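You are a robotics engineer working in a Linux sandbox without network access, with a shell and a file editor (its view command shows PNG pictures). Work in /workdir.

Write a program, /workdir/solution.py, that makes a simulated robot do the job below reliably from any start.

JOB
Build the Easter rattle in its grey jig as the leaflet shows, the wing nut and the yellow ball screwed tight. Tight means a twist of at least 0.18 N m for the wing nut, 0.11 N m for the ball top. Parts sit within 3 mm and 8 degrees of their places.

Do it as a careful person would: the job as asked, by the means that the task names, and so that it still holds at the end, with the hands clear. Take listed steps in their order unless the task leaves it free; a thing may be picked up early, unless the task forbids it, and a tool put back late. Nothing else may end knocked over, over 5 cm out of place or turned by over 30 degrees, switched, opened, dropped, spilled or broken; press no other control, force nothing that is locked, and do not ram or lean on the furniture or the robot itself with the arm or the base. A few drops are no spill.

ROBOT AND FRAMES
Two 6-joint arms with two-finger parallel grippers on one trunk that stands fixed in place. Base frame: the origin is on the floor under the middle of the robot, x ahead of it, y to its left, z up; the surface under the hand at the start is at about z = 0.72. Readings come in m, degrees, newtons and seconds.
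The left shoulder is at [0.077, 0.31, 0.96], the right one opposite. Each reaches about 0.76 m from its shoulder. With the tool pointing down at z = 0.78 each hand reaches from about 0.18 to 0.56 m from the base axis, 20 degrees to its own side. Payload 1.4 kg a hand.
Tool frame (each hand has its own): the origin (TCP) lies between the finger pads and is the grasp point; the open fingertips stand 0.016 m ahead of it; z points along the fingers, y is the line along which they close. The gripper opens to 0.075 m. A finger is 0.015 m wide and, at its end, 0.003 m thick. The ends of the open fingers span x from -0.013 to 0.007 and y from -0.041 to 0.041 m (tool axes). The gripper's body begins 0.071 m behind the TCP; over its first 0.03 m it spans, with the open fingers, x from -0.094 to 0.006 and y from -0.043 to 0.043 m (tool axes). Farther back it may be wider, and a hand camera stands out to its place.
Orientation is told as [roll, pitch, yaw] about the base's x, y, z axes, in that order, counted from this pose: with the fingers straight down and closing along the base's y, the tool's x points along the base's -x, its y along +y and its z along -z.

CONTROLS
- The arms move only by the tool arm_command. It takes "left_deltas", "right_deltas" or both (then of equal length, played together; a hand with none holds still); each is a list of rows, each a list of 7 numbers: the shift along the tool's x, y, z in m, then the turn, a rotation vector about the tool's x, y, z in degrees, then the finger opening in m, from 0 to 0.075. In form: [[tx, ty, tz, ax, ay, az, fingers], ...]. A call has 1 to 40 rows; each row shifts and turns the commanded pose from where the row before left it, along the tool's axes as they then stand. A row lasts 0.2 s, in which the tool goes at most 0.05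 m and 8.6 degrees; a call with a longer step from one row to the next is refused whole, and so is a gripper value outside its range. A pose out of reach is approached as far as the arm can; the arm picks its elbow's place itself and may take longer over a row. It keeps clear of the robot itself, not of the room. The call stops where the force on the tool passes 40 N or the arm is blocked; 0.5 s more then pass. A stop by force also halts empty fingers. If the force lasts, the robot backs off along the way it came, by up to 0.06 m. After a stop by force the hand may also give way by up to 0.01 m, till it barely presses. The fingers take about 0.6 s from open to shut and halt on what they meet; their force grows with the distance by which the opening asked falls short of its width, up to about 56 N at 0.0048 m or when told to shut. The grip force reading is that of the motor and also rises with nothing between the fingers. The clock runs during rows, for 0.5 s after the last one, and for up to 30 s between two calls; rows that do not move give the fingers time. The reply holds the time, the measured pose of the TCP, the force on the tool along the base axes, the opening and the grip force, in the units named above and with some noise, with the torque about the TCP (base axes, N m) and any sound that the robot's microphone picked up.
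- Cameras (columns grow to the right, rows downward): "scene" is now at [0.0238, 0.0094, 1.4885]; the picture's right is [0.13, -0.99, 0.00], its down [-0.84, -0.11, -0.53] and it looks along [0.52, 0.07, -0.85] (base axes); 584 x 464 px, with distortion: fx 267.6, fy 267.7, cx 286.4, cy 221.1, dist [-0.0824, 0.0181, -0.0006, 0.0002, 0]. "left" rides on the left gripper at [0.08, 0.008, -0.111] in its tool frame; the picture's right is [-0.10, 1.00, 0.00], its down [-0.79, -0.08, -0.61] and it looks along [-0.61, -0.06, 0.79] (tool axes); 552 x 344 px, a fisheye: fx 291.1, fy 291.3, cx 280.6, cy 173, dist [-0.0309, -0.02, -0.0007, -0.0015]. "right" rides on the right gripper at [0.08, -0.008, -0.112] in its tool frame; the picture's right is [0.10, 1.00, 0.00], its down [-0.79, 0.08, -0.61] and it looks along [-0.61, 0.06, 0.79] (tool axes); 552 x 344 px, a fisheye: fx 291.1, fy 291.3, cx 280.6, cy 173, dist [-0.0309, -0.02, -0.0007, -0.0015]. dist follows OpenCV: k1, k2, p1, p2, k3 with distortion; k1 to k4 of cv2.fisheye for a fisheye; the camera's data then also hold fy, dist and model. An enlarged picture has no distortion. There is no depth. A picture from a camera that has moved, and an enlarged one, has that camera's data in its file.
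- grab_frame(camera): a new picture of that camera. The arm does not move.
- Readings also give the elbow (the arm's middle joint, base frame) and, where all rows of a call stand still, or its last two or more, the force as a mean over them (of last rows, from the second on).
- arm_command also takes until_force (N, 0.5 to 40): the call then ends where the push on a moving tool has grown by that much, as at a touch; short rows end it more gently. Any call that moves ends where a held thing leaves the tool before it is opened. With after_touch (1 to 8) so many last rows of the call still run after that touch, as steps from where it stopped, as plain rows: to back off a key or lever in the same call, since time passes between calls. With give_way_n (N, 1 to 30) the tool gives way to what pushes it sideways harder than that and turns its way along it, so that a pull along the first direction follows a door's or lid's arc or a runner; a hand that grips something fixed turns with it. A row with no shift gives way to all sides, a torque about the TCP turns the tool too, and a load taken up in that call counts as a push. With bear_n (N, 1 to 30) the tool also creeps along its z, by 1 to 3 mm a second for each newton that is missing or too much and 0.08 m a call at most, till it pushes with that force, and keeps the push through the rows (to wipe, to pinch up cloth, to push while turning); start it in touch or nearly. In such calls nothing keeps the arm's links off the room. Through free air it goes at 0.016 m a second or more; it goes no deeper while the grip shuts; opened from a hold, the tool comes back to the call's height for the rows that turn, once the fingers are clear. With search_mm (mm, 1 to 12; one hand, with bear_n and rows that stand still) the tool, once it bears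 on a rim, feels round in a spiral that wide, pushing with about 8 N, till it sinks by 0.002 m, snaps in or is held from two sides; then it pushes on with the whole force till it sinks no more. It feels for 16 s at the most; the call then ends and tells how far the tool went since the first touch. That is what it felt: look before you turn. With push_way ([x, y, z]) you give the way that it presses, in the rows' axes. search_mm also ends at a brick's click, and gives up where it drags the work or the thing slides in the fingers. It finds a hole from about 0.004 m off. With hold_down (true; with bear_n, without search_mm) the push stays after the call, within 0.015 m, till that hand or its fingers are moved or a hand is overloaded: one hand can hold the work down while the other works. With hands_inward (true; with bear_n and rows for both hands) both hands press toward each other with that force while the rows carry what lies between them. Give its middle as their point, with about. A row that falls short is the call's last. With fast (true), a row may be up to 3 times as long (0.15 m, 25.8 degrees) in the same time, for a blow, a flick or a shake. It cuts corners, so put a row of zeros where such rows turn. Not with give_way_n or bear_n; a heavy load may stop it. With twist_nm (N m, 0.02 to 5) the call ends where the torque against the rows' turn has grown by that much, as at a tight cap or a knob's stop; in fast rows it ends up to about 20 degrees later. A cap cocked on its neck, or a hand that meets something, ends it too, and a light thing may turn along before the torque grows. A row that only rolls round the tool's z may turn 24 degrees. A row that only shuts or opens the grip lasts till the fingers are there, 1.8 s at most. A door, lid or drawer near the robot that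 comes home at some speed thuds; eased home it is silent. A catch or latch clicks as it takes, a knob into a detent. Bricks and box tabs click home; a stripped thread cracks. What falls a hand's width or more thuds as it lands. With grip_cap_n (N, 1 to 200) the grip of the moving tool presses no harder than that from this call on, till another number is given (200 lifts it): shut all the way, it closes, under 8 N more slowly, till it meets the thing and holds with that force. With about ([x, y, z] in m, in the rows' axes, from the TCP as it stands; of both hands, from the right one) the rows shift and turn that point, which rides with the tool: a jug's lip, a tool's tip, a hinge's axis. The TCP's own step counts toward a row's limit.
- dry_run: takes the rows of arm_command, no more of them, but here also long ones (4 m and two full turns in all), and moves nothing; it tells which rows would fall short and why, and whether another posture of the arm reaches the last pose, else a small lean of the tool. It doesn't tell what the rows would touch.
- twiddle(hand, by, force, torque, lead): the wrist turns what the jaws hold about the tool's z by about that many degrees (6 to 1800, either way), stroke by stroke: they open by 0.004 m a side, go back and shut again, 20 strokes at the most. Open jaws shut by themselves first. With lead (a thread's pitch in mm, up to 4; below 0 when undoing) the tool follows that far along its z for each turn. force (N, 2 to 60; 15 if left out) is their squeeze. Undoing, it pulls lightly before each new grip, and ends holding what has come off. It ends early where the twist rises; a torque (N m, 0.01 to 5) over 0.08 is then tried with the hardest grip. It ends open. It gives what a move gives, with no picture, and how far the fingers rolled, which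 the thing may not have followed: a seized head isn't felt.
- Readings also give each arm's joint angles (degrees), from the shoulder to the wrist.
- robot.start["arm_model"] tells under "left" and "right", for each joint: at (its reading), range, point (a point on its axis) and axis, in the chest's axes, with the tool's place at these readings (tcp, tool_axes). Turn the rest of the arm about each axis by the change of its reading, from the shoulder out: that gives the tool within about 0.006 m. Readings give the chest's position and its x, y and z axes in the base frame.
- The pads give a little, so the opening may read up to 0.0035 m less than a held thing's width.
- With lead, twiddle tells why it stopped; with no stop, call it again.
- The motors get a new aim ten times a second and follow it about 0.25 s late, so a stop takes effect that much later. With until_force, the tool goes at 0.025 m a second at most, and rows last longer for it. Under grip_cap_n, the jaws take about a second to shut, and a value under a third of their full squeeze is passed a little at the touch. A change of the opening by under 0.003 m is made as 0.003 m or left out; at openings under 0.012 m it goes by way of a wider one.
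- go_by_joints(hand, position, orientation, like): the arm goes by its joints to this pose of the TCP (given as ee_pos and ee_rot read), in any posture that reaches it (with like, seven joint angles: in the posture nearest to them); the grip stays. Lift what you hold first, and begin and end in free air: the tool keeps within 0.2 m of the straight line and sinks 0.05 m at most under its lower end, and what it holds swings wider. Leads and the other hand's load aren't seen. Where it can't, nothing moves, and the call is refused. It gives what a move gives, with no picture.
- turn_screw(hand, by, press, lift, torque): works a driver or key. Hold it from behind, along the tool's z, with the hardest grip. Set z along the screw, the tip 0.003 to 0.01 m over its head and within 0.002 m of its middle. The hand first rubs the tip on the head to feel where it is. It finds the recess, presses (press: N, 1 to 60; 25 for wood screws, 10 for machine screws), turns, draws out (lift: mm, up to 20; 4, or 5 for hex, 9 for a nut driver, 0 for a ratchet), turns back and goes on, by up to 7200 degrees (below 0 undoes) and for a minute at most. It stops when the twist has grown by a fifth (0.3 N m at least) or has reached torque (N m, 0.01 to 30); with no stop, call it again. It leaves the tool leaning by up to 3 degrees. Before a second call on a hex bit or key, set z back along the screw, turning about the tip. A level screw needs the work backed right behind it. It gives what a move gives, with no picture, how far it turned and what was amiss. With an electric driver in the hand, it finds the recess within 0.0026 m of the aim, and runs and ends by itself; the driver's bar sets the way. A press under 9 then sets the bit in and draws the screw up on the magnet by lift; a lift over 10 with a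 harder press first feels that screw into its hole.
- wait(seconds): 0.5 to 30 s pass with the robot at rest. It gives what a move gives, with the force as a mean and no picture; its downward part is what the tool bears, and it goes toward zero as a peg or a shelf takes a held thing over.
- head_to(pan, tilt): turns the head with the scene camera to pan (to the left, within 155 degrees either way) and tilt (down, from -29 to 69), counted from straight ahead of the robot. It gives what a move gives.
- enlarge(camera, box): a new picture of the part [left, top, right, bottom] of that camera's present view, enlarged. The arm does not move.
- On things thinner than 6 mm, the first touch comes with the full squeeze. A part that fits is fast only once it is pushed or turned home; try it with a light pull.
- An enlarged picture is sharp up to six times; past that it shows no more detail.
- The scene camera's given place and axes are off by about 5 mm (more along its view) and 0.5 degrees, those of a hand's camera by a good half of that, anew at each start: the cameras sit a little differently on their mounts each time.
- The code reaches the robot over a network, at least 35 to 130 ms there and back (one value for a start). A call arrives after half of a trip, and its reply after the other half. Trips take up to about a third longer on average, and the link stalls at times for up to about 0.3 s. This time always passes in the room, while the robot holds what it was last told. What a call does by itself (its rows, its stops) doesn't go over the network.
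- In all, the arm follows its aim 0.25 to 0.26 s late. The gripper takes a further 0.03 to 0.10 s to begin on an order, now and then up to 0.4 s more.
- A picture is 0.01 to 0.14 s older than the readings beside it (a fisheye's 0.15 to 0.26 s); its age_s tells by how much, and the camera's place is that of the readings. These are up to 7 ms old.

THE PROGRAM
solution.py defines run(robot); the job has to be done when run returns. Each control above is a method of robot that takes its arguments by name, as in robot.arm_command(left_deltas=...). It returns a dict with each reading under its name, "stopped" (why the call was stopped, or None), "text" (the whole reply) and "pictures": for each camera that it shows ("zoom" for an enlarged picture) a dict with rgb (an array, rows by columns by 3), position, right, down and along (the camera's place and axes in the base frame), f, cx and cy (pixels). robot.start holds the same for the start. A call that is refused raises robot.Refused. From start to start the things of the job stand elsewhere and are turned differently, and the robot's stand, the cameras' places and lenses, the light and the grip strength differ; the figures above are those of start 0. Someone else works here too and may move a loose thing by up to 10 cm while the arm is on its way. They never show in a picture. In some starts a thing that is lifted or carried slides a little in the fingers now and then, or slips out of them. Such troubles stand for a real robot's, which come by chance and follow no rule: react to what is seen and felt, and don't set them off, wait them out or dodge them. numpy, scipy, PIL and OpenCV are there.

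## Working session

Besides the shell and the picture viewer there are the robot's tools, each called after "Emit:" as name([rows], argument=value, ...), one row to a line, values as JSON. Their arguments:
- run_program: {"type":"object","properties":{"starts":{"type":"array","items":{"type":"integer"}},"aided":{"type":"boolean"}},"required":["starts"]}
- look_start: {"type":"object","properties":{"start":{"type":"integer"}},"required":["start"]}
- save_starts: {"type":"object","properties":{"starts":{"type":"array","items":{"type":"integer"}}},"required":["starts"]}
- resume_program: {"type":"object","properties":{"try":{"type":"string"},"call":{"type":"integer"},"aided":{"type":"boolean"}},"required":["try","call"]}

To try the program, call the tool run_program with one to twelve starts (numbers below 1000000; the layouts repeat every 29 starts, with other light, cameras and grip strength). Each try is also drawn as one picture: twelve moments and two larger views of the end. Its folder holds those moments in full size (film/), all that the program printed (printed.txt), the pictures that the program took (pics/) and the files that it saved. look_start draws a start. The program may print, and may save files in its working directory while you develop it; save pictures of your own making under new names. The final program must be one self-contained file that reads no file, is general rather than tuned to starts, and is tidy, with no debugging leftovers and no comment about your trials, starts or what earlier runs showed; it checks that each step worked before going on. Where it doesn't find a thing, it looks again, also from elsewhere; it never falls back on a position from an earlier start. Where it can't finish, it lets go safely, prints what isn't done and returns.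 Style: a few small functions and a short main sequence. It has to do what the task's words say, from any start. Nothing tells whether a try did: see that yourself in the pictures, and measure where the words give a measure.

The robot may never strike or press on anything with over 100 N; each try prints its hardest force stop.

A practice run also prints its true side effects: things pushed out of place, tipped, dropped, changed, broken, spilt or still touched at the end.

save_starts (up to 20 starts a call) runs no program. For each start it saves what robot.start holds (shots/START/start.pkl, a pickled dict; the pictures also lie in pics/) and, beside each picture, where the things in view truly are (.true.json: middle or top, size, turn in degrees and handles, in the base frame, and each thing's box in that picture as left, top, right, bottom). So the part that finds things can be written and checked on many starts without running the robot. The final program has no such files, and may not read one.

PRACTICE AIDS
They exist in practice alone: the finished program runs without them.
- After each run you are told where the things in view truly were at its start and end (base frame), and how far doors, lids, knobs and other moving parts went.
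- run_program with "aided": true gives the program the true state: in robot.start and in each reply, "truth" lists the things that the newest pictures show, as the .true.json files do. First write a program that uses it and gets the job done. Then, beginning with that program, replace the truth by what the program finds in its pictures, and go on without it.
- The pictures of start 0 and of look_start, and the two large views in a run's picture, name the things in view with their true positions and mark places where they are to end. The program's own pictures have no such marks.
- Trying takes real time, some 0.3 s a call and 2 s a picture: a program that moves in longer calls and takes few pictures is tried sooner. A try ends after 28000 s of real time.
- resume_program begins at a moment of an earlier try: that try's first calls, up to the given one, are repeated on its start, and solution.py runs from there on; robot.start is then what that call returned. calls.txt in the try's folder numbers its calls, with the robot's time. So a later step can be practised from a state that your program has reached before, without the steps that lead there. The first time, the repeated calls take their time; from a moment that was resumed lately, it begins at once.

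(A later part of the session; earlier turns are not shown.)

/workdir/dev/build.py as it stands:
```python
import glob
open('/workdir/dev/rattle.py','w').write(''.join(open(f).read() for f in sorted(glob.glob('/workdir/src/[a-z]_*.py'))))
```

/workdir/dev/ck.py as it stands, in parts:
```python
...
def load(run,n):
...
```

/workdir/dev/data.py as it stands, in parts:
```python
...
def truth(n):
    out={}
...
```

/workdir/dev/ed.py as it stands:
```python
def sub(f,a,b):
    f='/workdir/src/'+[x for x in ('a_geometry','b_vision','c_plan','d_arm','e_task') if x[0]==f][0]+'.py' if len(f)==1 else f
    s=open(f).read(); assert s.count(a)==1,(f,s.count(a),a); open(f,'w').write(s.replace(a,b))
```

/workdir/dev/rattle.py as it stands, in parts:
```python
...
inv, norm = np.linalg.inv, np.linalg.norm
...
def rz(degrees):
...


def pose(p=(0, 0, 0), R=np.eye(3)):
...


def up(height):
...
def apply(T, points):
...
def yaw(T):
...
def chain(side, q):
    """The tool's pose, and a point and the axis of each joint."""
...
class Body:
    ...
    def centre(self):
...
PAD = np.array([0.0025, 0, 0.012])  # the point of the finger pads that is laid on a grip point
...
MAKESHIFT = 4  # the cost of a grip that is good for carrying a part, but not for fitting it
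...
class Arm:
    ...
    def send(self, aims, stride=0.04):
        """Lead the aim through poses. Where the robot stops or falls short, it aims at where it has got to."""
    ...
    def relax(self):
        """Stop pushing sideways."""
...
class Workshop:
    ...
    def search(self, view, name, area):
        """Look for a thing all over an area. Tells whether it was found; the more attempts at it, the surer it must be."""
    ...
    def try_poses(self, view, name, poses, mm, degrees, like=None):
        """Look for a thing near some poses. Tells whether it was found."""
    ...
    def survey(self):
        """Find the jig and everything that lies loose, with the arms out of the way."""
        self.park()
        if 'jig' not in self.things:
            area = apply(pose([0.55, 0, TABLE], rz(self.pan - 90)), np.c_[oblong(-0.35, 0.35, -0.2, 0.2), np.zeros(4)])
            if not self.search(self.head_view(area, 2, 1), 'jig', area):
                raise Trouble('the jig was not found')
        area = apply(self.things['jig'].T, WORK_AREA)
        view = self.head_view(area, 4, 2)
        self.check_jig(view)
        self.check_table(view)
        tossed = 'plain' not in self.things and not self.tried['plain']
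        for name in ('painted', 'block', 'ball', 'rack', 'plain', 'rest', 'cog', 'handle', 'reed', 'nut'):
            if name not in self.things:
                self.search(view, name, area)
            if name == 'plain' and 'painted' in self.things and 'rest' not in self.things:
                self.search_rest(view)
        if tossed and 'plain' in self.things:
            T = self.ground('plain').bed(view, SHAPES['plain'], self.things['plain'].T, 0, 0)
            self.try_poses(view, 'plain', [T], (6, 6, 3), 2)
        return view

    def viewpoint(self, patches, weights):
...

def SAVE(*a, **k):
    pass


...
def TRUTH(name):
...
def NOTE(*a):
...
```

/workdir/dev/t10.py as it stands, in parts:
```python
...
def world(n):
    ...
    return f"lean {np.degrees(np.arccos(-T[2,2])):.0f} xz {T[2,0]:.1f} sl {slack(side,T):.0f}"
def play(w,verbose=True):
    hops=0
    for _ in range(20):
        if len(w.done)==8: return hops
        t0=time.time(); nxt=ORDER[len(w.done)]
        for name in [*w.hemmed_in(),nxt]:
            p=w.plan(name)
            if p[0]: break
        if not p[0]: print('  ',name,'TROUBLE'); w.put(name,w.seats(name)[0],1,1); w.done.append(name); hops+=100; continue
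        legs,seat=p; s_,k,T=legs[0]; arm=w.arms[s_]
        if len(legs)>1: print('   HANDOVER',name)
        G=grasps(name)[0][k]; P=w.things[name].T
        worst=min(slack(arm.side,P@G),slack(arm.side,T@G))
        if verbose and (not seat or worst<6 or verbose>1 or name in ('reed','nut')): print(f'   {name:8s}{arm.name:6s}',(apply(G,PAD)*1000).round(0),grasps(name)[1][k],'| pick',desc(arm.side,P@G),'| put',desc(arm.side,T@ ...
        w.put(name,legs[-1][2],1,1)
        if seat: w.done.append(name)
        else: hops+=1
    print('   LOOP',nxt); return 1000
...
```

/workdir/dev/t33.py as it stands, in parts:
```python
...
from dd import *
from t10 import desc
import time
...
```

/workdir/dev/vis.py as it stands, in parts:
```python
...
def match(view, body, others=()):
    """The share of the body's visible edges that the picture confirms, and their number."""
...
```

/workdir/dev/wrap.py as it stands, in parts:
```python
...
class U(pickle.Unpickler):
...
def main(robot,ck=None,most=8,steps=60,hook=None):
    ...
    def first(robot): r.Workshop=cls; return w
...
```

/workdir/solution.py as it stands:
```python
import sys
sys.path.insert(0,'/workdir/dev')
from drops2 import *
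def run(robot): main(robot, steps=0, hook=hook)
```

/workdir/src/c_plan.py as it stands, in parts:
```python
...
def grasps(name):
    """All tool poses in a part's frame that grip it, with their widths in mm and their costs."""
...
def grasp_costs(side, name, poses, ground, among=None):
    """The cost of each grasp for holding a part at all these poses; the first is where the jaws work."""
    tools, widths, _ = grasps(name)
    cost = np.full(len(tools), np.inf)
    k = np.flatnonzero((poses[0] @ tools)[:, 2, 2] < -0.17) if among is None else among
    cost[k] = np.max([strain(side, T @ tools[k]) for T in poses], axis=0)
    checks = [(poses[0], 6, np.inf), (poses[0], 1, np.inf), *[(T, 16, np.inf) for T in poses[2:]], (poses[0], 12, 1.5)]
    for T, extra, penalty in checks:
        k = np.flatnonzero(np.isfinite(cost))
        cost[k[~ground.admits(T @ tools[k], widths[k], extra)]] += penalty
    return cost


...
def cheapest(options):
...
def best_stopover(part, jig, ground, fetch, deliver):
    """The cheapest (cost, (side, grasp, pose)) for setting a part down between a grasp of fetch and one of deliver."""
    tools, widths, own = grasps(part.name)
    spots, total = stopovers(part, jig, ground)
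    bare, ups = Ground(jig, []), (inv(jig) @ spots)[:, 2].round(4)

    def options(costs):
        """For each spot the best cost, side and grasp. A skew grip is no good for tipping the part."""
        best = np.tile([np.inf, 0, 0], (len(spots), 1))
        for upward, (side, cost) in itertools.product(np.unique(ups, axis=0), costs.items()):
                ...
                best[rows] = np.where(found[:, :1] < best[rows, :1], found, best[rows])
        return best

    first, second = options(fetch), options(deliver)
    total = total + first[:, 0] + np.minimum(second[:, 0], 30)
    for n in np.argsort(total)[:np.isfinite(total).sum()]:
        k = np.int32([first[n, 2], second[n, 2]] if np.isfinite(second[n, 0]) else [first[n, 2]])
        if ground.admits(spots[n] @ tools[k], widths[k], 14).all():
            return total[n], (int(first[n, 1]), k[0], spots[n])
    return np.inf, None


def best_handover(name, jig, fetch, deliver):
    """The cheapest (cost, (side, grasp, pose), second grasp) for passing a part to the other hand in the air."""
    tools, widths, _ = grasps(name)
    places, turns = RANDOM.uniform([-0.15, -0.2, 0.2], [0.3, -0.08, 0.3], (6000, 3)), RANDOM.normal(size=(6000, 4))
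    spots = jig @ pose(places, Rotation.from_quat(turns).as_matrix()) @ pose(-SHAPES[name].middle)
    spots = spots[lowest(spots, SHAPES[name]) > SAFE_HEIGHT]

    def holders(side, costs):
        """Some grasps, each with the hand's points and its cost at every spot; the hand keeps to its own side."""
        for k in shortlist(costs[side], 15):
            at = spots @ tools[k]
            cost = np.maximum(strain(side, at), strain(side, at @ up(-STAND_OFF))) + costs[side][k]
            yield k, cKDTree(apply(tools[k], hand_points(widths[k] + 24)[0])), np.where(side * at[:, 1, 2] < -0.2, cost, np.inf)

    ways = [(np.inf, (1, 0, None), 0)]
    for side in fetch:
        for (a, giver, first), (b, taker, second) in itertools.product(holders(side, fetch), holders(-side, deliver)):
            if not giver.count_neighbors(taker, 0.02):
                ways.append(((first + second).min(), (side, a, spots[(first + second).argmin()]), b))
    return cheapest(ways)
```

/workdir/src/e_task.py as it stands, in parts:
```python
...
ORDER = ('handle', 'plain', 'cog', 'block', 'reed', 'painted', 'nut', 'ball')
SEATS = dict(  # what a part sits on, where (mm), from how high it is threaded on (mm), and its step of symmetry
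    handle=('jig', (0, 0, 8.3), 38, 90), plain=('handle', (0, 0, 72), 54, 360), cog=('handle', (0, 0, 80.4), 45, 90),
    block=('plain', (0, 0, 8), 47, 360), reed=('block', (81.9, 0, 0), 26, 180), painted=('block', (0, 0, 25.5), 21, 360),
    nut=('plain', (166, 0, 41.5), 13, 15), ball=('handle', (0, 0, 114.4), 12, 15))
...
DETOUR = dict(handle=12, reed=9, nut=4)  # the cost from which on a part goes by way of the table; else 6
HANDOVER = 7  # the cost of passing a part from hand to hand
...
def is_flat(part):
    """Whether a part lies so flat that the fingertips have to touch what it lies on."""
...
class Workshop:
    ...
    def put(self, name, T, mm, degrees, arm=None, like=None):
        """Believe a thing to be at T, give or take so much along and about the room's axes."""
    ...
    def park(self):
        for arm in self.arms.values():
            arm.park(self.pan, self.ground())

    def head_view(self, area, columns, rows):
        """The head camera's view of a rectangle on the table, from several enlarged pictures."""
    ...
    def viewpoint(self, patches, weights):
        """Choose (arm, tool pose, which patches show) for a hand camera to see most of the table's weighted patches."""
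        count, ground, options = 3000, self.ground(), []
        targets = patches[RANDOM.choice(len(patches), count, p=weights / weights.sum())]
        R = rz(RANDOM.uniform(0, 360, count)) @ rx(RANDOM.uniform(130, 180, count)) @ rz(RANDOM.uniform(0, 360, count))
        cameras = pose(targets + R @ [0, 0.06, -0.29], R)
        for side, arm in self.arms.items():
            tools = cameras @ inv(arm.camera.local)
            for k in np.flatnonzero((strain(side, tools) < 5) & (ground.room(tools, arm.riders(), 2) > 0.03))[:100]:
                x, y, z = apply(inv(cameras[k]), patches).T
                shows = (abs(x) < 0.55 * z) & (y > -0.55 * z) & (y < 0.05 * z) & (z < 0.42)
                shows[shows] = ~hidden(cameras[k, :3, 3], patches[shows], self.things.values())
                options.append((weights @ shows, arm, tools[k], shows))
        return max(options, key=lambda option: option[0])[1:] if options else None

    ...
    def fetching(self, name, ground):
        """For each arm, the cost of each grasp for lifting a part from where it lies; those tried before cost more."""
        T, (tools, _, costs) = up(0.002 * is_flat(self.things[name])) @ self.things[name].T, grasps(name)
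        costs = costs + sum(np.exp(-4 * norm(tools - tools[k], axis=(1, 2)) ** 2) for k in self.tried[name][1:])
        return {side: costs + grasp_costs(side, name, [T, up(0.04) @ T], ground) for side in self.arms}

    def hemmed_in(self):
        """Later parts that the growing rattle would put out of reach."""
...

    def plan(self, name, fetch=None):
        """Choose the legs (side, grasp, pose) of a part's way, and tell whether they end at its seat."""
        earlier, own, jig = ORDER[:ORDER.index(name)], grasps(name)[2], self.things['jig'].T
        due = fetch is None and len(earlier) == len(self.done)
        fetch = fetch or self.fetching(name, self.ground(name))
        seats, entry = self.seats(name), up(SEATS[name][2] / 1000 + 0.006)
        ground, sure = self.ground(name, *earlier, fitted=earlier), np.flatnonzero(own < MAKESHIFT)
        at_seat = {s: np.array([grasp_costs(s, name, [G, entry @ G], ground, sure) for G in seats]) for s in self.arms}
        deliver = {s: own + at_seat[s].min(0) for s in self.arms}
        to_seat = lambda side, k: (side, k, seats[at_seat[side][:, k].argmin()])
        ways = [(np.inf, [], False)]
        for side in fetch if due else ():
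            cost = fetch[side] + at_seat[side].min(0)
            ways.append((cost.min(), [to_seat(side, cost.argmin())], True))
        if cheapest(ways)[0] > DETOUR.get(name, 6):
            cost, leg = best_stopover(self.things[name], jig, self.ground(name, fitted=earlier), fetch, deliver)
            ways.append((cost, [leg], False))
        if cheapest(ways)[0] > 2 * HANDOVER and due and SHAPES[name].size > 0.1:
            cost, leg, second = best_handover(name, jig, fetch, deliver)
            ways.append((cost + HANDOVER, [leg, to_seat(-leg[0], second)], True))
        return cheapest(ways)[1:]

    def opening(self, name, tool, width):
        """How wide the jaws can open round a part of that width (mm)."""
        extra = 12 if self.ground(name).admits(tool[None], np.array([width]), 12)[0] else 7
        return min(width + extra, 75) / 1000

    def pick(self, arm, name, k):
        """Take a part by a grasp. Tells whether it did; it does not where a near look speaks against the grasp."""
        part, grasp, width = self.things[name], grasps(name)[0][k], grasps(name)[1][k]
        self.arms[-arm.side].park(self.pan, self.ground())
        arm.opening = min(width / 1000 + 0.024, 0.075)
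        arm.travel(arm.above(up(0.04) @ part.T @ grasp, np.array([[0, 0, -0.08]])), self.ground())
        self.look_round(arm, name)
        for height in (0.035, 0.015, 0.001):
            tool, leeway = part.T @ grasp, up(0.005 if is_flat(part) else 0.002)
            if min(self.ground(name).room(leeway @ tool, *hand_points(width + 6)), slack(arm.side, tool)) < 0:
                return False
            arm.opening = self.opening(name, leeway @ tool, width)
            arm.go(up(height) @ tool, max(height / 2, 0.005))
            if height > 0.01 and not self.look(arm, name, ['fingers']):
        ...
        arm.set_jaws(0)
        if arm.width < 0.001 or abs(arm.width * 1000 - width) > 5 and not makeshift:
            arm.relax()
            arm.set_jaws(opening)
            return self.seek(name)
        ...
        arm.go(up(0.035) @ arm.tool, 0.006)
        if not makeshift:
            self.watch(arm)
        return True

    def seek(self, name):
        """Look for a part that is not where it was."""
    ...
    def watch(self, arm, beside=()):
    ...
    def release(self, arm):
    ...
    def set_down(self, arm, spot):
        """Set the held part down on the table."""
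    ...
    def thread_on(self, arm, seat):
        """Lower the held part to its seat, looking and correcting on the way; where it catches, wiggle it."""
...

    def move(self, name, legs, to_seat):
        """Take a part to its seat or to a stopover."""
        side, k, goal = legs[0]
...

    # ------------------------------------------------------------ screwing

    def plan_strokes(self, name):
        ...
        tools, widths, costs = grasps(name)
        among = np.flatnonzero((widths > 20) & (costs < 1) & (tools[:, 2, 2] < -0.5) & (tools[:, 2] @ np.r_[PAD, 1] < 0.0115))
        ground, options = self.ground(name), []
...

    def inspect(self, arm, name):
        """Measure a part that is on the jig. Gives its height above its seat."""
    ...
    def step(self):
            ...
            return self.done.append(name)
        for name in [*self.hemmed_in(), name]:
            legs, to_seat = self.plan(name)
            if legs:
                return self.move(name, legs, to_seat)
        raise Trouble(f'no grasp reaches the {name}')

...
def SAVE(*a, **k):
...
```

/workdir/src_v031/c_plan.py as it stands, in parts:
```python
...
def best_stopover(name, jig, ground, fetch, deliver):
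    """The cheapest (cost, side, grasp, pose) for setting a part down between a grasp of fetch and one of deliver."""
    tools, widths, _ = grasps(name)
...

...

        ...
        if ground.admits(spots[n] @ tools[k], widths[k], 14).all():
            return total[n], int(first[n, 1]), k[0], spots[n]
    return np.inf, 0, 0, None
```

```bash
cd /workdir; cp -r src src_v032; cd dev; export PYTHONPATH=.:$PYTHONPATH OMP_NUM_THREADS=1 OPENBLAS_NUM_THREADS=1
cat > /tmp/e1.py <<'EOF'
from ed import sub
s=open('/workdir/src/e_task.py').read()
a=s.index("    def plan(self, name, fetch=None):"); b=s.index("    def opening(self, name, tool, width):")
s=s[:a]+'''    def plan(self, name, due):
        """Choose (side, grasp, what the arm does with the part): fit it if it is due, set it down or hand it over."""
        part, earlier, (tools, _, own), jig = self.things[name], ORDER[:ORDER.index(name)], grasps(name), self.things['jig'].T
        fetch, seats, entry = self.fetching(name, self.ground(name)), self.seats(name), up(SEATS[name][2] / 1000 + 0.006)
        ground, sure = self.ground(name, *earlier, fitted=earlier), own < MAKESHIFT
        at_seat = {s: np.array([grasp_costs(s, name, [G, entry @ G], ground, sure) for G in seats]) for s in self.arms}
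        deliver, ways = {s: own + at_seat[s].min(0) for s in self.arms}, [(np.inf, 0, 0, None)]
        for side in fetch if due else ():
            cost = fetch[side] + at_seat[side]
            n, k = np.unravel_index(cost.argmin(), cost.shape)
            ways.append((cost[n, k], side, k, functools.partial(self.fit, seat=seats[n])))
        if cheapest(ways)[0] > DETOUR.get(name, 6):
            *way, spot = best_stopover(part, jig, self.ground(name, fitted=earlier), fetch, deliver)
            ways.append((*way, functools.partial(self.set_down, spot=spot)))
        if cheapest(ways)[0] > 2 * HANDOVER and due and not part.arm and part.shape.size > 0.1:
            lay = np.where(sure & (tools[:, 2, 2] < -0.85), own + HANDOVER, np.inf)
            *way, spot, second = best_handover(name, jig, fetch, {s: np.minimum(deliver[s], lay) for s in deliver})
            ways.append((*way, functools.partial(self.hand_over, spot=spot, k=second)))
        return cheapest(ways)[1:]

'''+s[b:]
a=s.index("    def move(self, name, legs, to_seat):"); b=s.index("    # ------------------------------------------------------------ screwing")
s=s[:a].rstrip('\n')+'''
        self.unload(taker, True)

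    def fit(self, arm, seat):
        name = arm.held.name
        self.thread_on(arm, seat)
        arm.relax()
        self.release(arm)
        self.inspect(arm, name)

    def unload(self, arm, due):
        """Put what an arm holds in its place, on a free spot, or else back where it was."""
        finish = self.plan(arm.held.name, due)[2] or functools.partial(self.set_down, spot=arm.source)
        finish(arm)

'''+s[b:]
open('/workdir/src/e_task.py','w').write(s)
sub('e','''        for name in [*self.hemmed_in(), name]:
            legs, to_seat = self.plan(name)
            if legs:
                return self.move(name, legs, to_seat)
''','''        for part in [*self.hemmed_in(), name]:
            side, k, finish = self.plan(part, part == name)
            if finish:
                return self.pick(self.arms[side], part, k) and finish(self.arms[side])
''')
sub('e','''        for side, arm in self.arms.items():
            if arm.held and arm.width > 0.001:
                only = np.where(np.arange(len(grasps(arm.held.name)[0])) == arm.grasp, 0, np.inf)
                legs, _ = self.plan(arm.held.name, {side: only})
                self.set_down(arm, legs[0][2] if legs else arm.source)
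''','''        for arm in self.arms.values():
            if arm.held and arm.width > 0.001:
                self.unload(arm, False)
''')
sub('e','''grasps(name)[1][k]
        self.arms[-arm.side].park(self.pan, self.ground())
''','''grasps(name)[1][k]
        self.tried[name].append(k)
        self.arms[-arm.side].park(self.pan, self.ground())
''')
sub('e','''            self.watch(arm)
        return True
''','''            self.watch(arm)
        SAVE(self, 'picked')
        return True
''')
sub('e','''        T, (tools, _, costs) = up(0.002 * is_flat(self.things[name])) @ self.things[name].T, grasps(name)
''','''        part, (tools, _, costs) = self.things[name], grasps(name)
        if part.arm:
            return {part.arm.side: np.where(np.arange(len(costs)) == part.arm.grasp, 0, np.inf)}
        T = up(0.002 * is_flat(part)) @ part.T
''')
sub('e',"among = np.flatnonzero((widths > 20) & (costs < 1) & (tools[:, 2, 2] < -0.5) & (tools[:, 2] @ np.r_[PAD, 1] < 0.0115))","among = (widths > 20) & (costs < 1) & (tools[:, 2, 2] < -0.5) & (tools[:, 2] @ np.r_[PAD, 1] < 0.0115)")
sub('c',"k = np.flatnonzero((poses[0] @ tools)[:, 2, 2] < -0.17) if among is None else among","k = np.flatnonzero((poses[0] @ tools)[:, 2, 2] < -0.17 if among is None else among)")
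sub('c','The cheapest (cost, (side, grasp, pose)) for setting','The cheapest (cost, side, grasp, pose) for setting')
sub('c','''            return total[n], (int(first[n, 1]), k[0], spots[n])
    return np.inf, None
''','''            return total[n], int(first[n, 1]), k[0], spots[n]
    return np.inf, 0, 0, None
''')
sub('c','The cheapest (cost, (side, grasp, pose), second grasp)','The cheapest (cost, side, grasp, pose, second grasp)')
sub('c',"ways = [(np.inf, (1, 0, None), 0)]","ways = [(np.inf, 0, 0, None, 0)]")
sub('c',"(side, a, spots[(first + second).argmin()]), b))","side, a, spots[(first + second).argmin()], b))")
sub('/workdir/dev/t10.py','''            p=w.plan(name)
''','''            p=oldplan(w,name,name==nxt)
''')
sub('/workdir/dev/t10.py','def play(','''def oldplan(w,name,due=True):
    s,k,f=w.plan(name,due)
    if not f: return [],False
    K=f.keywords
    if 'k' not in K: return [(s,k,K.get('seat',K.get('spot')))],'seat' in K
    arm=w.arms[-s]; T=w.things[name].T; arm.held=w.put(name,K['spot'],1,1,arm); arm.grasp=K['k']
    legs,seat=oldplan(w,name); arm.held=None; w.put(name,T,1,1)
    return ([(s,k,K['spot'])]+legs,seat) if legs else ([],False)
def play(''')
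sub('/workdir/dev/t33.py','from t10 import desc','from t10 import desc,oldplan')
sub('/workdir/dev/t33.py','w.plan(name)','oldplan(w,name)')
EOF
python /tmp/e1.py && python build.py && (time python t9.py) 2>&1 | cut -c1-330
```

```text
1 16.6s jig:0.61 painted:0.43 block:0.68 ball:0.49 rack:0.57 plain:0.58 cog:0.38 handle:0.66 reed:1.63 nut:0.37
    plain[-2  2  3]y-1 tilt 23 23 missing set()
2 19.4s jig:0.49 painted:0.44 block:0.8 ball:0.78 rack:0.76 plain:0.48 cog:0.43 handle:0.44 reed:1.34 nut:0.39
    handle[3 0 0]y1 plain[-4  4  0]y1 painted[-3  1  0]y1 reed[ 5 -1  0]y1 ball[2 4 0]y58 nut[-4  0  1]y-1 rack[ 4 -1  0]y1 rest[-4  1  0]y1 tilt 5 5 missing set()
3 16.6s jig:0.58 painted:0.46 block:0.67 ball:0.82 rack:0.76 plain:0.39 cog:0.43 handle:0.85 reed:1.26 nut:0.5
    plain[ 6  2 -2]y-0 painted[5 3 0]y-1 tilt 24 20 missing set()
4 14.2s jig:0.41 painted:0.46 block:0.58 ball:0.77 rack:0.69 plain:0.58 cog:0.38 handle:0.58 reed:1.39 nut:0.6
    handle[-3 -1  0]y-0 plain[2 2 0]y-0 painted[ 3  2 -1]y-1 reed[-3 -1  0]y-1 rack[-3 -1  0]y179 tilt 1 0 missing set()
5 13.5s jig:0.39 painted:0.44 block:0.77 ball:0.78 rack:0.74 plain:0.56 cog:0.34 handle:0.66 reed:1.88 nut:0.35
    plain[ 0  2 -2]y0 tilt 5 6 missing set()
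6 14.4s jig:0.47 painted:0.49 block:0.81 ball:0.84 rack:0.66 plain:0.48 cog:0.42 handle:0.68 reed:1.66 nut:0.38
    plain[ 1  1 -1]y0 tilt 2 3 missing set()
7 13.1s jig:0.54 painted:0.41 block:0.64 ball:0.74 rack:0.72 plain:0.53 cog:0.36 handle:0.69 reed:1.26 nut:0.35
    plain[0 2 0]y1 tilt 6 7 missing set()
8 12.1s jig:0.33 painted:0.38 block:0.73 ball:0.71 rack:0.79 plain:0.35 cog:0.34 handle:0.64 reed:1.37 nut:0.41
    plain[2 1 0]y0 painted[ 2  3 -1]y-0 tilt 3 2 missing set()
9 13.7s jig:0.3 painted:0.48 block:0.81 ball:0.84 rack:0.67 plain:0.56 cog:0.49 handle:0.54 reed:1.9 nut:0.34
    handle[ 3 -2  0]y1 plain[-3  2  0]y1 reed[ 4 -2  0]y1 rack[ 3 -2  0]y-180 rest[-3  1  0]y0 tilt 0 0 missing set()
10 13.0s jig:0.59 painted:0.4 block:0.72 ball:0.8 rack:0.69 plain:0.56 cog:0.44 handle:0.55 reed:1.35 nut:0.4
    plain[3 1 0]y-0 painted[ 4  2 -1]y-0 tilt 22 23 missing set()
12 13.1s jig:0.26 painted:0.43 block:0.67 ball:0.73 rack:0.76 plain:0.46 cog:0.47 handle:0.54 reed:1.89 nut:0.41
    plain[ 2  1 -2]y1 tilt 4 5 missing set()
13 11.1s jig:0.3 painted:0.4 block:0.75 ball:0.8 rack:0.66 plain:0.48 cog:0.45 handle:0.58 reed:1.51 nut:0.0
    plain[ 5 -4 -1]y-1 painted[ 7 -3 -1]y-0 cog[ 3 -1  0]y179 reed[-3  1  0]y-0 rack[-3  2  0]y-1 tilt 10 9 missing {'nut'}

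real	2m52.520s
user	2m53.140s
sys	0m1.976s
```

```bash
cd /workdir/dev; export PYTHONPATH=.:$PYTHONPATH OMP_NUM_THREADS=1 OPENBLAS_NUM_THREADS=1
(time python t10.py > /tmp/t10.txt 2>&1) 2>&1 | grep real & (python t16.py 0 16 > /tmp/t16.txt 2>&1) ; wait; cut -c1-170 /tmp/t10.txt | grep -v "^   reed.*SEAT"; cat /tmp/t16.txt | cut -c1-300
```

```text
real	2m11.850s
layout 1 [0.51 0.23]
   plain   left   [166.  -0.  36.] 6 | pick lean 20 xz -0.3 sl 19 | put lean 35 xz -0.6 sl 24 [-0.12 -0.09]  1.2s
   nut     left   [ 0.  0. 12.] 33 | pick lean 22 xz 0.4 sl 23 | put lean 35 xz -0.6 sl 35 [-0.08 -0.13]  0.9s
   nut     left   [ 0.  0. 12.] 33 | pick lean 5 xz 0.1 sl 48 | put lean 25 xz -0.4 sl 28 SEAT  0.5s
layout 2 [0.52 0.08]
   nut     left   [ 0.  0. 12.] 33 | pick lean 31 xz -0.5 sl 10 | put lean 35 xz 0.6 sl 41 [-0.28 -0.12]  1.1s
   nut     left   [ 0.  0. 12.] 33 | pick lean 5 xz -0.1 sl 25 | put lean 35 xz -0.6 sl 22 SEAT  0.4s
layout 3 [0.58 0.17]
   plain   left   [95. -0.  7.] 40 | pick lean 32 xz -0.4 sl 25 | put lean 25 xz -0.4 sl 42 [-0.   -0.14]  1.2s
   reed    right  [ 0.  0. 17.] 3 | pick lean 15 xz -0.3 sl 40 | put lean 15 xz -0.3 sl 45 [ 0.14 -0.18]  0.9s
   painted left   [80. -0.  6.] 40 | pick lean 0 xz -0.0 sl 26 | put lean 0 xz 0.0 sl 16 [-0.15 -0.11]  0.7s
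   nut     left   [ 0.  0. 12.] 33 | pick lean 38 xz -0.6 sl 31 | put lean 25 xz 0.4 sl 39 [-0.1  -0.13]  0.8s
   nut     left   [ 0.  0. 12.] 33 | pick lean 5 xz -0.1 sl 25 | put lean 35 xz -0.6 sl 25 SEAT  0.6s
layout 4 [0.52 0.12]
   block   left   [150.   0.  12.] 60 | pick lean 35 xz -0.6 sl 24 | put lean 35 xz -0.6 sl 19 [ 0.27 -0.04]  1.2s
   painted left   [80. -0.  6.] 40 | pick lean 10 xz -0.2 sl 47 | put lean 10 xz -0.2 sl 21 [-0.3  -0.17]  0.8s
   nut     left   [ 0.  0. 12.] 33 | pick lean 38 xz -0.6 sl 39 | put lean 25 xz 0.4 sl 45 [-0.15 -0.11]  1.0s
   nut     left   [ 0.  0. 12.] 33 | pick lean 0 xz -0.0 sl 27 | put lean 30 xz -0.5 sl 25 SEAT  0.6s
layout 5 [0.52 0.23]
   plain   left   [166.   0.  36.] 6 | pick lean 16 xz -0.3 sl 25 | put lean 20 xz -0.3 sl 35 [-0.13 -0.16]  1.9s
   reed    right  [ 0.  0. 17.] 3 | pick lean 15 xz -0.3 sl 47 | put lean 15 xz -0.3 sl 59 [ 0.29 -0.13]  1.0s
   nut     left   [ 0.  0. 12.] 33 | pick lean 29 xz 0.5 sl 40 | put lean 35 xz -0.6 sl 41 [-0.13 -0.11]  1.8s
   nut     left   [ 0.  0. 12.] 33 | pick lean 5 xz 0.1 sl 45 | put lean 25 xz -0.4 sl 28 SEAT  1.1s
layout 6 [0.51 0.12]
   nut     left   [ 2.  0. 10.] 32 | pick lean 41 xz -0.7 sl 20 | put lean 35 xz -0.6 sl 56 [ 0.22 -0.13] EARLY 1.2s
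   block   left   [150.  -0.  12.] 40 | pick lean 15 xz -0.3 sl 56 | put lean 15 xz -0.3 sl 57 [0.1  0.02]  0.8s
   nut     right  [ 0.  0. 12.] 33 | pick lean 25 xz 0.4 sl 34 | put lean 35 xz -0.6 sl 40 [ 0.18 -0.13]  1.1s
   nut     right  [ 0.  0. 12.] 33 | pick lean 5 xz 0.1 sl 28 | put lean 25 xz -0.4 sl 28 SEAT  0.7s
layout 7 [0.51 0.13]
   nut     left   [ 0.  0. 12.] 33 | pick lean 24 xz 0.4 sl 26 | put lean 35 xz -0.6 sl 28 [-0.13 -0.08]  1.3s
   nut     left   [ 0.  0. 12.] 33 | pick lean 0 xz -0.0 sl 43 | put lean 30 xz -0.5 sl 28 SEAT  0.4s
layout 8 [0.56 0.23]
   ball    left   [-0. -0. 11.] 30 | pick lean 35 xz -0.6 sl 18 | put lean 35 xz -0.6 sl 27 [ 0.14 -0.13] EARLY 2.0s
   nut     left   [ 0.  0. 12.] 33 | pick lean 39 xz -0.6 sl 42 | put lean 30 xz 0.5 sl 24 [-0.12 -0.11]  1.0s
   nut     left   [ 0.  0. 12.] 33 | pick lean 10 xz -0.2 sl 41 | put lean 30 xz -0.5 sl 34 SEAT  0.5s
layout 9 [0.51 0.08]
   nut     left   [ 0.  0. 12.] 33 | pick lean 38 xz -0.6 sl 26 | put lean 20 xz 0.3 sl 34 [-0.05 -0.13] EARLY 2.1s
   plain   left   [80.  0.  6.] 40 | pick lean 10 xz -0.2 sl 24 | put lean 10 xz -0.2 sl 18 [-0.35 -0.14]  1.3s
   block   right  [150.  -0.  12.] 40 | pick lean 15 xz -0.3 sl 40 | put lean 15 xz -0.3 sl 18 [0.22 0.02]  1.1s
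   nut     left   [ 0.  0. 12.] 33 | pick lean 5 xz -0.1 sl 33 | put lean 35 xz -0.6 sl 25 SEAT  0.4s
layout 10 [0.52 0.06]
   plain   left   [166.   0.  36.] 6 | pick lean 9 xz -0.1 sl 31 | put lean 30 xz -0.5 sl 47 [-0.16 -0.17]  1.4s
   nut     left   [ 0.  0. 12.] 33 | pick lean 36 xz -0.6 sl 45 | put lean 25 xz 0.4 sl 23 [-0.14 -0.08]  0.8s
   nut     left   [ 0.  0. 12.] 33 | pick lean 10 xz -0.2 sl 41 | put lean 40 xz -0.6 sl 27 SEAT  0.5s
layout 12 [0.51 0.12]
   plain   left   [166.   0.  36.] 6 | pick lean 26 xz -0.4 sl 30 | put lean 30 xz -0.5 sl 54 [-0.16 -0.12]  1.3s
   block   left   [150.  -0.  12.] 40 | pick lean 20 xz -0.3 sl 17 | put lean 20 xz -0.3 sl 54 [-0.09 -0.15]  1.1s
   painted left   [80. -0.  6.] 40 | pick lean 5 xz -0.1 sl 40 | put lean 5 xz -0.1 sl 20 [-0.16 -0.15]  0.6s
   nut     left   [ 0.  0. 12.] 33 | pick lean 20 xz 0.3 sl 39 | put lean 35 xz -0.6 sl 28 [-0.06 -0.13]  0.8s
   nut     left   [ 0.  0. 12.] 33 | pick lean 0 xz -0.0 sl 49 | put lean 30 xz -0.5 sl 30 SEAT  0.4s
layout 13 [ 0.59 -0.21]
   nut     right  [ 0. -1. 10.] 23 | pick lean 0 xz 0.0 sl 26 | put lean 0 xz 0.0 sl 45 [0.37 0.07] EARLY 1.0s
   plain TROUBLE
   nut     right  [ 0.  0. 12.] 33 | pick lean 35 xz -0.6 sl 46 | put lean 25 xz 0.4 sl 23 [ 0.03 -0.15]  0.8s
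   nut     right  [ 0.  0. 12.] 33 | pick lean 5 xz 0.1 sl 32 | put lean 25 xz -0.4 sl 30 SEAT  0.5s
{'handle': (952, array([10, 22])), 'plain': (3942, array([ 6, 15, 40])), 'cog': (4532, array([24, 30, 33, 36, 40, 41, 42, 44, 47, 48, 49, 50])), 'block': (5381, array([26, 32, 34, 39, 40, 42, 45, 46, 47, 48, 52, 53, 54, 55, 57, 59, 60, 62, 63])), 'reed': (1371, array([ 3, 24])), 'painted': (3320, ar
   cog TROUBLE
seed 4 [0.56 0.15] {'plain': array([-308.,   49.]), 'cog': array([104.,  90.]), 'block': array([ 10., 110.]), 'nut': array([-94.,  -1.]), 'ball': array([319.,  16.])}
   nut TROUBLE
seed 9 [0.56 0.11] {'plain': array([-131.,   36.]), 'cog': array([275.,  95.]), 'block': array([234., -92.]), 'nut': array([109.,  96.]), 'ball': array([-122.,  108.])}
[3, 3, 4, 2, 106, 4, 2, 2, 2, 103, 4, 2, 2, 4, 3, 3]
```

```bash
cd /workdir/dev; export PYTHONPATH=.:$PYTHONPATH OMP_NUM_THREADS=1 OPENBLAS_NUM_THREADS=1
cat > t35.py <<'EOF'
from t10 import *
w=world(13); J=w.things['jig'].T
for k,b in w.things.items(): print(k,((inv(J)@b.centre)[:3,3]*1000).round(),round(yaw(inv(J)@b.T)),(b.centre[:3,3]*1000).round())
for name in ORDER:
    f=w.fetching(name,w.ground(name)); print(name,{s:(round(c.min(),1),np.isfinite(c).sum()) for s,c in f.items()})
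for i in range(3):
    w=world(13); play(w,2)
EOF
python t35.py 2>&1 | cut -c1-170 | head -70; ls /workdir/runs/030_start13/ /workdir/runs/030_start13/ov | head -20
```

```text
jig [76. -0. 43.] 0 [ 537. -267.  762.]
painted [-192.  -88.   19.] 7 [669. -19. 737.]
block [240.  78.  13.] 13 [ 473. -438.  733.]
ball [ 168. -157.   14.] -164 [ 362. -219.  734.]
rack [394. -77.  15.] 28 [ 255. -432.  735.]
plain [-156.   24.   43.] 149 [ 721. -124.  761.]
rest [-196.  -44.    9.] 6 [702. -47. 727.]
cog [  36. -104.   13.] 164 [ 494. -166.  732.]
handle [332. -89.  69.] 29 [ 292. -381.  789.]
reed [410. -34.  33.] 29 [ 273. -475.  753.]
nut [140.  52.   8.] -120 [ 527. -350.  727.]
handle {1: (np.float64(20.3), np.int64(1)), -1: (np.float64(0.2), np.int64(143))}
plain {1: (np.float64(inf), np.int64(0)), -1: (np.float64(2.1), np.int64(29))}
cog {1: (np.float64(1.5), np.int64(161)), -1: (np.float64(0.5), np.int64(623))}
block {1: (np.float64(inf), np.int64(0)), -1: (np.float64(0.6), np.int64(260))}
reed {1: (np.float64(inf), np.int64(0)), -1: (np.float64(0.9), np.int64(69))}
painted {1: (np.float64(inf), np.int64(0)), -1: (np.float64(2.3), np.int64(44))}
nut {1: (np.float64(inf), np.int64(0)), -1: (np.float64(5.2), np.int64(16))}
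ball {1: (np.float64(0.3), np.int64(500)), -1: (np.float64(0.0), np.int64(1362))}
   nut     right  [ 0. -1. 10.] 23 | pick lean 0 xz 0.0 sl 26 | put lean 0 xz 0.0 sl 45 [ 0.12 -0.11] EARLY 1.3s
   handle  right  [ 0.  0. 58.] 22 | pick lean 19 xz -0.3 sl 21 | put lean 20 xz -0.3 sl 23 SEAT  1.2s
   plain   right  [35.  0.  7.] 40 | pick lean 38 xz -0.6 sl 15 | put lean 45 xz -0.7 sl 12 [0.34 0.03]  1.1s
   plain   right  [80.  0.  6.] 40 | pick lean 10 xz -0.2 sl 9 | put lean 10 xz -0.2 sl 27 SEAT  1.2s
   cog     right  [-0. -0. 10.] 44 | pick lean 25 xz -0.4 sl 55 | put lean 25 xz -0.4 sl 32 SEAT  0.9s
   block   right  [150.  -0.  12.] 40 | pick lean 15 xz -0.3 sl 37 | put lean 15 xz -0.3 sl 39 SEAT  0.7s
   reed    right  [ 0.  0. 17.] 3 | pick lean 15 xz -0.3 sl 30 | put lean 15 xz -0.3 sl 31 SEAT  0.7s
   painted right  [155.   0.   7.] 40 | pick lean 35 xz -0.6 sl 22 | put lean 35 xz -0.6 sl 54 SEAT  0.5s
   nut     right  [ 0.  0. 12.] 33 | pick lean 35 xz -0.6 sl 43 | put lean 25 xz 0.4 sl 35 [0.43 0.08]  0.8s
   nut     right  [ 0.  0. 12.] 33 | pick lean 5 xz 0.1 sl 36 | put lean 25 xz -0.4 sl 30 SEAT  0.5s
   ball    right  [ 0. -0. 11.] 30 | pick lean 25 xz -0.4 sl 32 | put lean 25 xz -0.4 sl 29 SEAT  0.8s
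   nut     right  [ 0. -1. 10.] 23 | pick lean 0 xz 0.0 sl 26 | put lean 0 xz 0.0 sl 20 [-0.05 -0.15] EARLY 1.4s
   handle  right  [ 0.  0. 58.] 22 | pick lean 19 xz -0.3 sl 21 | put lean 20 xz -0.3 sl 23 SEAT  1.0s
   plain   right  [35.  0.  7.] 40 | pick lean 38 xz -0.6 sl 15 | put lean 45 xz -0.7 sl 11 [ 0.32 -0.  ]  1.1s
   plain   right  [80.  0.  6.] 40 | pick lean 10 xz -0.2 sl 8 | put lean 10 xz -0.2 sl 27 SEAT  1.1s
   cog     right  [-0. -0. 10.] 44 | pick lean 25 xz -0.4 sl 55 | put lean 25 xz -0.4 sl 32 SEAT  0.9s
   block   right  [150.  -0.  12.] 40 | pick lean 15 xz -0.3 sl 37 | put lean 15 xz -0.3 sl 39 SEAT  0.7s
   reed    right  [ 0.  0. 17.] 3 | pick lean 15 xz -0.3 sl 30 | put lean 15 xz -0.3 sl 31 SEAT  0.6s
   painted right  [155.   0.   7.] 40 | pick lean 35 xz -0.6 sl 22 | put lean 35 xz -0.6 sl 54 SEAT  0.6s
   nut     right  [ 0.  0. 12.] 33 | pick lean 35 xz -0.6 sl 61 | put lean 25 xz 0.4 sl 30 [0.35 0.06]  0.8s
   nut     right  [ 0.  0. 12.] 33 | pick lean 25 xz -0.4 sl 33 | put lean 5 xz 0.1 sl 19 SEAT  0.5s
   ball    right  [ 0. -0. 11.] 30 | pick lean 25 xz -0.4 sl 32 | put lean 25 xz -0.4 sl 29 SEAT  0.8s
   nut     right  [ 0. -1. 10.] 23 | pick lean 0 xz 0.0 sl 26 | put lean 0 xz 0.0 sl 23 [0.37 0.07] EARLY 1.3s
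   handle  right  [ 0.  0. 58.] 22 | pick lean 19 xz -0.3 sl 21 | put lean 20 xz -0.3 sl 23 SEAT  1.1s
   plain   right  [35.  0.  7.] 40 | pick lean 38 xz -0.6 sl 15 | put lean 45 xz -0.7 sl 11 [ 0.32 -0.01]  1.2s
   plain   right  [50.  0.  7.] 40 | pick lean 15 xz -0.3 sl 10 | put lean 15 xz -0.3 sl 29 SEAT  1.1s
   cog     right  [-0. -0. 10.] 44 | pick lean 25 xz -0.4 sl 55 | put lean 25 xz -0.4 sl 32 SEAT  1.0s
   block   right  [150.  -0.  12.] 40 | pick lean 15 xz -0.3 sl 37 | put lean 15 xz -0.3 sl 39 SEAT  0.7s
   reed    right  [ 0.  0. 17.] 3 | pick lean 15 xz -0.3 sl 30 | put lean 15 xz -0.3 sl 31 SEAT  0.7s
   painted right  [155.   0.   7.] 40 | pick lean 35 xz -0.6 sl 22 | put lean 35 xz -0.6 sl 54 SEAT  0.6s
   nut     right  [ 0.  0. 12.] 33 | pick lean 35 xz -0.6 sl 29 | put lean 25 xz 0.4 sl 28 [0.41 0.07]  0.8s
   nut     right  [ 0.  0. 12.] 33 | pick lean 5 xz 0.1 sl 43 | put lean 25 xz -0.4 sl 30 SEAT  0.6s
   ball    right  [ 0. -0. 11.] 30 | pick lean 25 xz -0.4 sl 32 | put lean 25 xz -0.4 sl 29 SEAT  0.8s
/workdir/runs/030_start13/:
calls.txt
ck
data.pkl
film
film.png
lk
log.txt
ov
pics
printed.txt
solution.py

/workdir/runs/030_start13/ov:
0016.jpg
0020.jpg
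0022.jpg
0024.jpg
0029.jpg
0033.jpg
```

```bash
cd /workdir/dev; export PYTHONPATH=.:$PYTHONPATH OMP_NUM_THREADS=1 OPENBLAS_NUM_THREADS=1
cat data.py | head -30; cat > t35.py <<'EOF'
from rattle import *
import data
np.set_printoptions(precision=2,suppress=True,linewidth=200)
for n in range(15):
    tr=data.truth(n); j=tr['jig']; J=pose(j['centre'],rz(j['yaw']))@pose([-0.0757,0,0])
    print(n,J[:2,3],j['yaw'],{k:tuple((apply(inv(J),tr[k]['centre'])[:2]*1000).round().astype(int).tolist()) for k in ('cog','block','nut','ball','plain','painted','rack') if k in tr})
EOF
python t35.py
```

```text
import json,pickle
from models import *
LAY=(1,2,3,4,5,6,7,8,9,10,12,13)
SH={n:f() for n,f in ALL.items()}
def truth(n):
    out={}
    for c in('scene','left','right'):
        for t in json.load(open(f'/workdir/shots/{n}/pics/000_{c}.true.json'))['things']: out[t['name']]=t
    return {k:out[v] for k,v in TRUE.items() if v in out}
def shots(n): return pickle.load(open(f'/workdir/runs/006_start{n}/shots.pkl','rb'))
def true_pose(k,t):
    R=rz(t['yaw'])@(rx(90) if k=='nut' else np.eye(3)); return pose(np.array(t['centre'])-R@SH[k].middle,R)
def silhouette(view,body):
    m=np.zeros(view.rgb.shape[:2],np.uint8)
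    for t in view.pixels(ap(body.T,body.shape.tris[body.shape.weights>0,:3])): cv2.fillConvexPoly(m,np.round(t).astype(np.int32),1)
    return m
def mosaic(pics):
    f=np.mean([p['f'] for p in pics])
    lo=np.min([-np.array([p['cx'],p['cy']])/p['f'] for p in pics],0)*f
    hi=np.max([(np.array(p['rgb'].shape[1::-1])-[p['cx'],p['cy']])/p['f'] for p in pics],0)*f
    size=tuple((hi-lo).astype(int)); rgb=np.zeros((size[1],size[0],3),np.uint8)
    for p in pics:
        k=f/p['f']; M=np.array([[k,0,-lo[0]-k*p['cx']],[0,k,-lo[1]-k*p['cy']]])
        cv2.warpAffine(p['rgb'],M,size,rgb,cv2.INTER_CUBIC,cv2.BORDER_TRANSPARENT)
    return dict(pics[0],rgb=rgb,f=f,cx=-lo[0],cy=-lo[1])Traceback (most recent call last):
  File "/workdir/dev/t35.py", line 5, in <module>
    tr=data.truth(n); j=tr['jig']; J=pose(j['centre'],rz(j['yaw']))@pose([-0.0757,0,0])
                        ~~^^^^^^^
KeyError: 'jig'
```

```bash
cd /workdir/dev; export PYTHONPATH=.:$PYTHONPATH OMP_NUM_THREADS=1 OPENBLAS_NUM_THREADS=1
cat > t35.py <<'EOF'
from rattle import *
import data,pickle
np.set_printoptions(precision=2,suppress=True,linewidth=200)
F=pickle.load(open('/tmp/found2.pkl','rb'))
for n in F:
    tr=data.truth(n); J=F[n]['jig']
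    print(n,J[:2,3],round(yaw(J)),' '.join(f"{k}{tuple((apply(inv(J),tr[k]['centre'])[:2]*1000).round().astype(int).tolist())}" for k in ('cog','block','nut','ball','plain','painted','rack') if k in tr))
EOF
python t35.py
```

```text
1 [0.51 0.23] -90 cog(-68, -189) block(-108, 60) nut(56, -124) ball(355, 18) plain(-346, -37) painted(-262, -175)
2 [0.52 0.08] -89 cog(-17, -184) block(126, -174) nut(-143, -184) ball(139, 95) plain(-143, 59) painted(-124, -89) rack(324, -159)
3 [0.58 0.17] -91 cog(199, -124) block(301, 1) nut(-116, -180) ball(93, -144) plain(-323, 27) painted(-320, -117) rack(361, -126)
4 [0.52 0.12] -90 cog(-114, 103) block(-43, 92) nut(-51, -137) ball(54, -136) plain(-235, 6) painted(-296, -65) rack(344, -72)
5 [0.52 0.23] -90 cog(157, 111) block(-40, -135) nut(-170, -174) ball(186, -148) plain(-209, 43) painted(-306, -40) rack(368, -38)
6 [0.51 0.12] -90 cog(-77, -79) block(53, -136) nut(126, 120) ball(-43, -188) plain(-131, 36) painted(-224, -158) rack(391, -35)
7 [0.51 0.13] -90 cog(131, -130) block(-142, -26) nut(-82, -171) ball(219, 76) plain(-261, 31) painted(-291, -122) rack(293, -133)
8 [0.56 0.23] -90 cog(-128, -44) block(-41, -151) nut(26, -126) ball(85, 102) plain(-265, -31) painted(-280, -174) rack(363, -91)
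9 [0.51 0.08] -89 cog(-126, -165) block(65, -123) nut(43, 121) ball(-90, 44) plain(-308, 49) painted(-238, -17) rack(374, -134)
10 [0.52 0.06] -90 cog(-98, -102) block(159, -135) nut(-53, 83) ball(75, -98) plain(-354, 40) painted(-286, -89) rack(381, -14)
12 [0.51 0.12] -90 cog(90, -81) block(-181, -184) nut(-34, -135) ball(258, 100) plain(15, 82) painted(-279, -29) rack(321, -80)
13 [ 0.59 -0.21] -136 cog(34, -107) block(234, 77) nut(140, 52) ball(166, -159) plain(-156, 24) painted(-193, -96) rack(389, -75)
```

```bash
cd /workdir/dev; export PYTHONPATH=.:$PYTHONPATH OMP_NUM_THREADS=1 OPENBLAS_NUM_THREADS=1
cat > /tmp/e1.py <<'EOF'
from ed import sub
sub('e','''    def plan(self, name, due):''','''    def in_the_way(self, name):
        """Later parts without which there would be a way for a part."""
        for other in filter(self.things.get, ORDER[len(self.done) + 1:]):
            body = self.things.pop(other)
            finish, self.things[other] = self.plan(name, True)[2], body
            if finish:
                yield other

    def plan(self, name, due):''')
sub('e',"for part in [*self.hemmed_in(), name]:","for part in itertools.chain(self.hemmed_in(), [name], self.in_the_way(name)):")
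sub('e',"felt = np.mean([arm.send([]) or arm.torque for _ in range(4)]) - np.median(torques)","felt = arm.mean_torque() - np.median(torques)")
sub('d','''    def set_jaws(self, opening):''','''    def mean_torque(self):
        readings = []
        for _ in range(4):
            self.send([])
            readings.append(self.torque)
        return np.mean(readings)

    def set_jaws(self, opening):''')
EOF
python /tmp/e1.py && python build.py
cat > final.py <<'EOF'
"""rattle.py without the development hooks -> solution.py"""
import re,sys
s=open('/workdir/dev/rattle.py').read()
s=s[:s.index('\n\ndef SAVE(')]
s=''.join(l for l in s.splitlines(True) if not re.match(r'\s*(SAVE|trace|NOTE)\(',l))
a="            self.try_poses(view, 'plain', [T], (6, 6, 3), 2)\n        return view\n"; assert a in s
s=s.replace(a,a.replace("        return view\n",""))
assert not re.search(r'SAVE|trace|TRUTH|NOTE',s)
open(sys.argv[1] if len(sys.argv)>1 else '/workdir/solution.py','w').write(s); compile(s,'x','exec')
EOF
python final.py /tmp/sol.py; wc /tmp/sol.py; python -m pyflakes /tmp/sol.py; (time python t33.py plain painted reed) 2>&1 | cut -c1-200
```

```text
 1692 10772 85365 /tmp/sol.py
plain 29 3: S3.1(1,0) D1.1
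plain 30 110: H2.9 1s lean 43 xz 0.3 sl 43 / lean 65 xz -0.1 sl 33
plain 31 6: D0.7
plain 32 19: S11.9(4,0) D3.9
plain 33 0: D0.4
plain 34 6: S6.5(4,0) D1.0
plain 35 3: S3.0(0,0) D1.5
plain 36 7: D0.3
plain 37 0: D6.1
plain 38 0: S3.5(0,0) D1.6
plain 39 0: S7.8(4,0) D1.5
plain 42 110: NONE
reed 31 90: H1.0 2s lean 33 xz 0.0 sl 48 / lean 55 xz -0.2 sl 41
reed 32 90: H2.0 1s lean 44 xz 0.2 sl 46 / lean 51 xz -0.3 sl 48
reed 33 85: NONE
reed 34 90: NONE
reed 35 0: D5.7
reed 37 90: H1.7 1s lean 41 xz 0.0 sl 39 / lean 51 xz -0.3 sl 45
reed 38 90: H0.4 1s lean 41 xz -0.1 sl 24 / lean 48 xz -0.1 sl 35
reed 39 90: H0.4 1s lean 38 xz -0.0 sl 51 / lean 55 xz -0.2 sl 44
reed 42 90: H4.9(4,66) 1s lean 44 xz -0.6 sl 45 / lean 53 xz -0.2 sl 32 D0.6
painted 33 14: D4.7

real	1m29.894s
user	2m53.656s
sys	0m2.149s
python3.13: No module named pyflakes
```

```bash
cd /workdir; cat > solution.py <<'EOF'
import sys
sys.path.insert(0,'/workdir/dev')
from wrap import *
def run(robot): main(robot, most=4)
EOF
cat dev/ovw.py
```

```text
"""one line a try: ovw.py RUN [starts]"""
import sys,re,glob
for d in sorted(glob.glob(f'/workdir/runs/{sys.argv[1]}_start*'),key=lambda d:int(d.split('start')[1])):
    n=d.split('start')[1]
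    if len(sys.argv)>2 and n not in sys.argv[2:]: continue
    out=[]; its=0
    for l in open(d+'/log.txt'):
        m=re.match(r'\[(\d+) (\d+)s\] (.*)',l)
        if not m: continue
        t=m[3]
        if t.startswith('thread'): its+=1
        elif t.startswith('=='):
            if its: out[-1]+=f'x{its}'; its=0
            w=t.split()[1:]
            if w[0]=='pick': out.append(f"{m[1]}:{w[1][0].upper()}{w[2]}")
            elif w[0]=='thread_on': out.append('T')
            elif w[0]=='set_down': out.append('down')
            elif w[0]=='TROUBLE': out.append(f'!{m[1]}')
            elif w[0] in('scout','screw'): out.append(f'{m[1]}:{w[0]}')
    if its: out[-1]+=f'x{its}'
    print(f'S{n}',' '.join(out))
```

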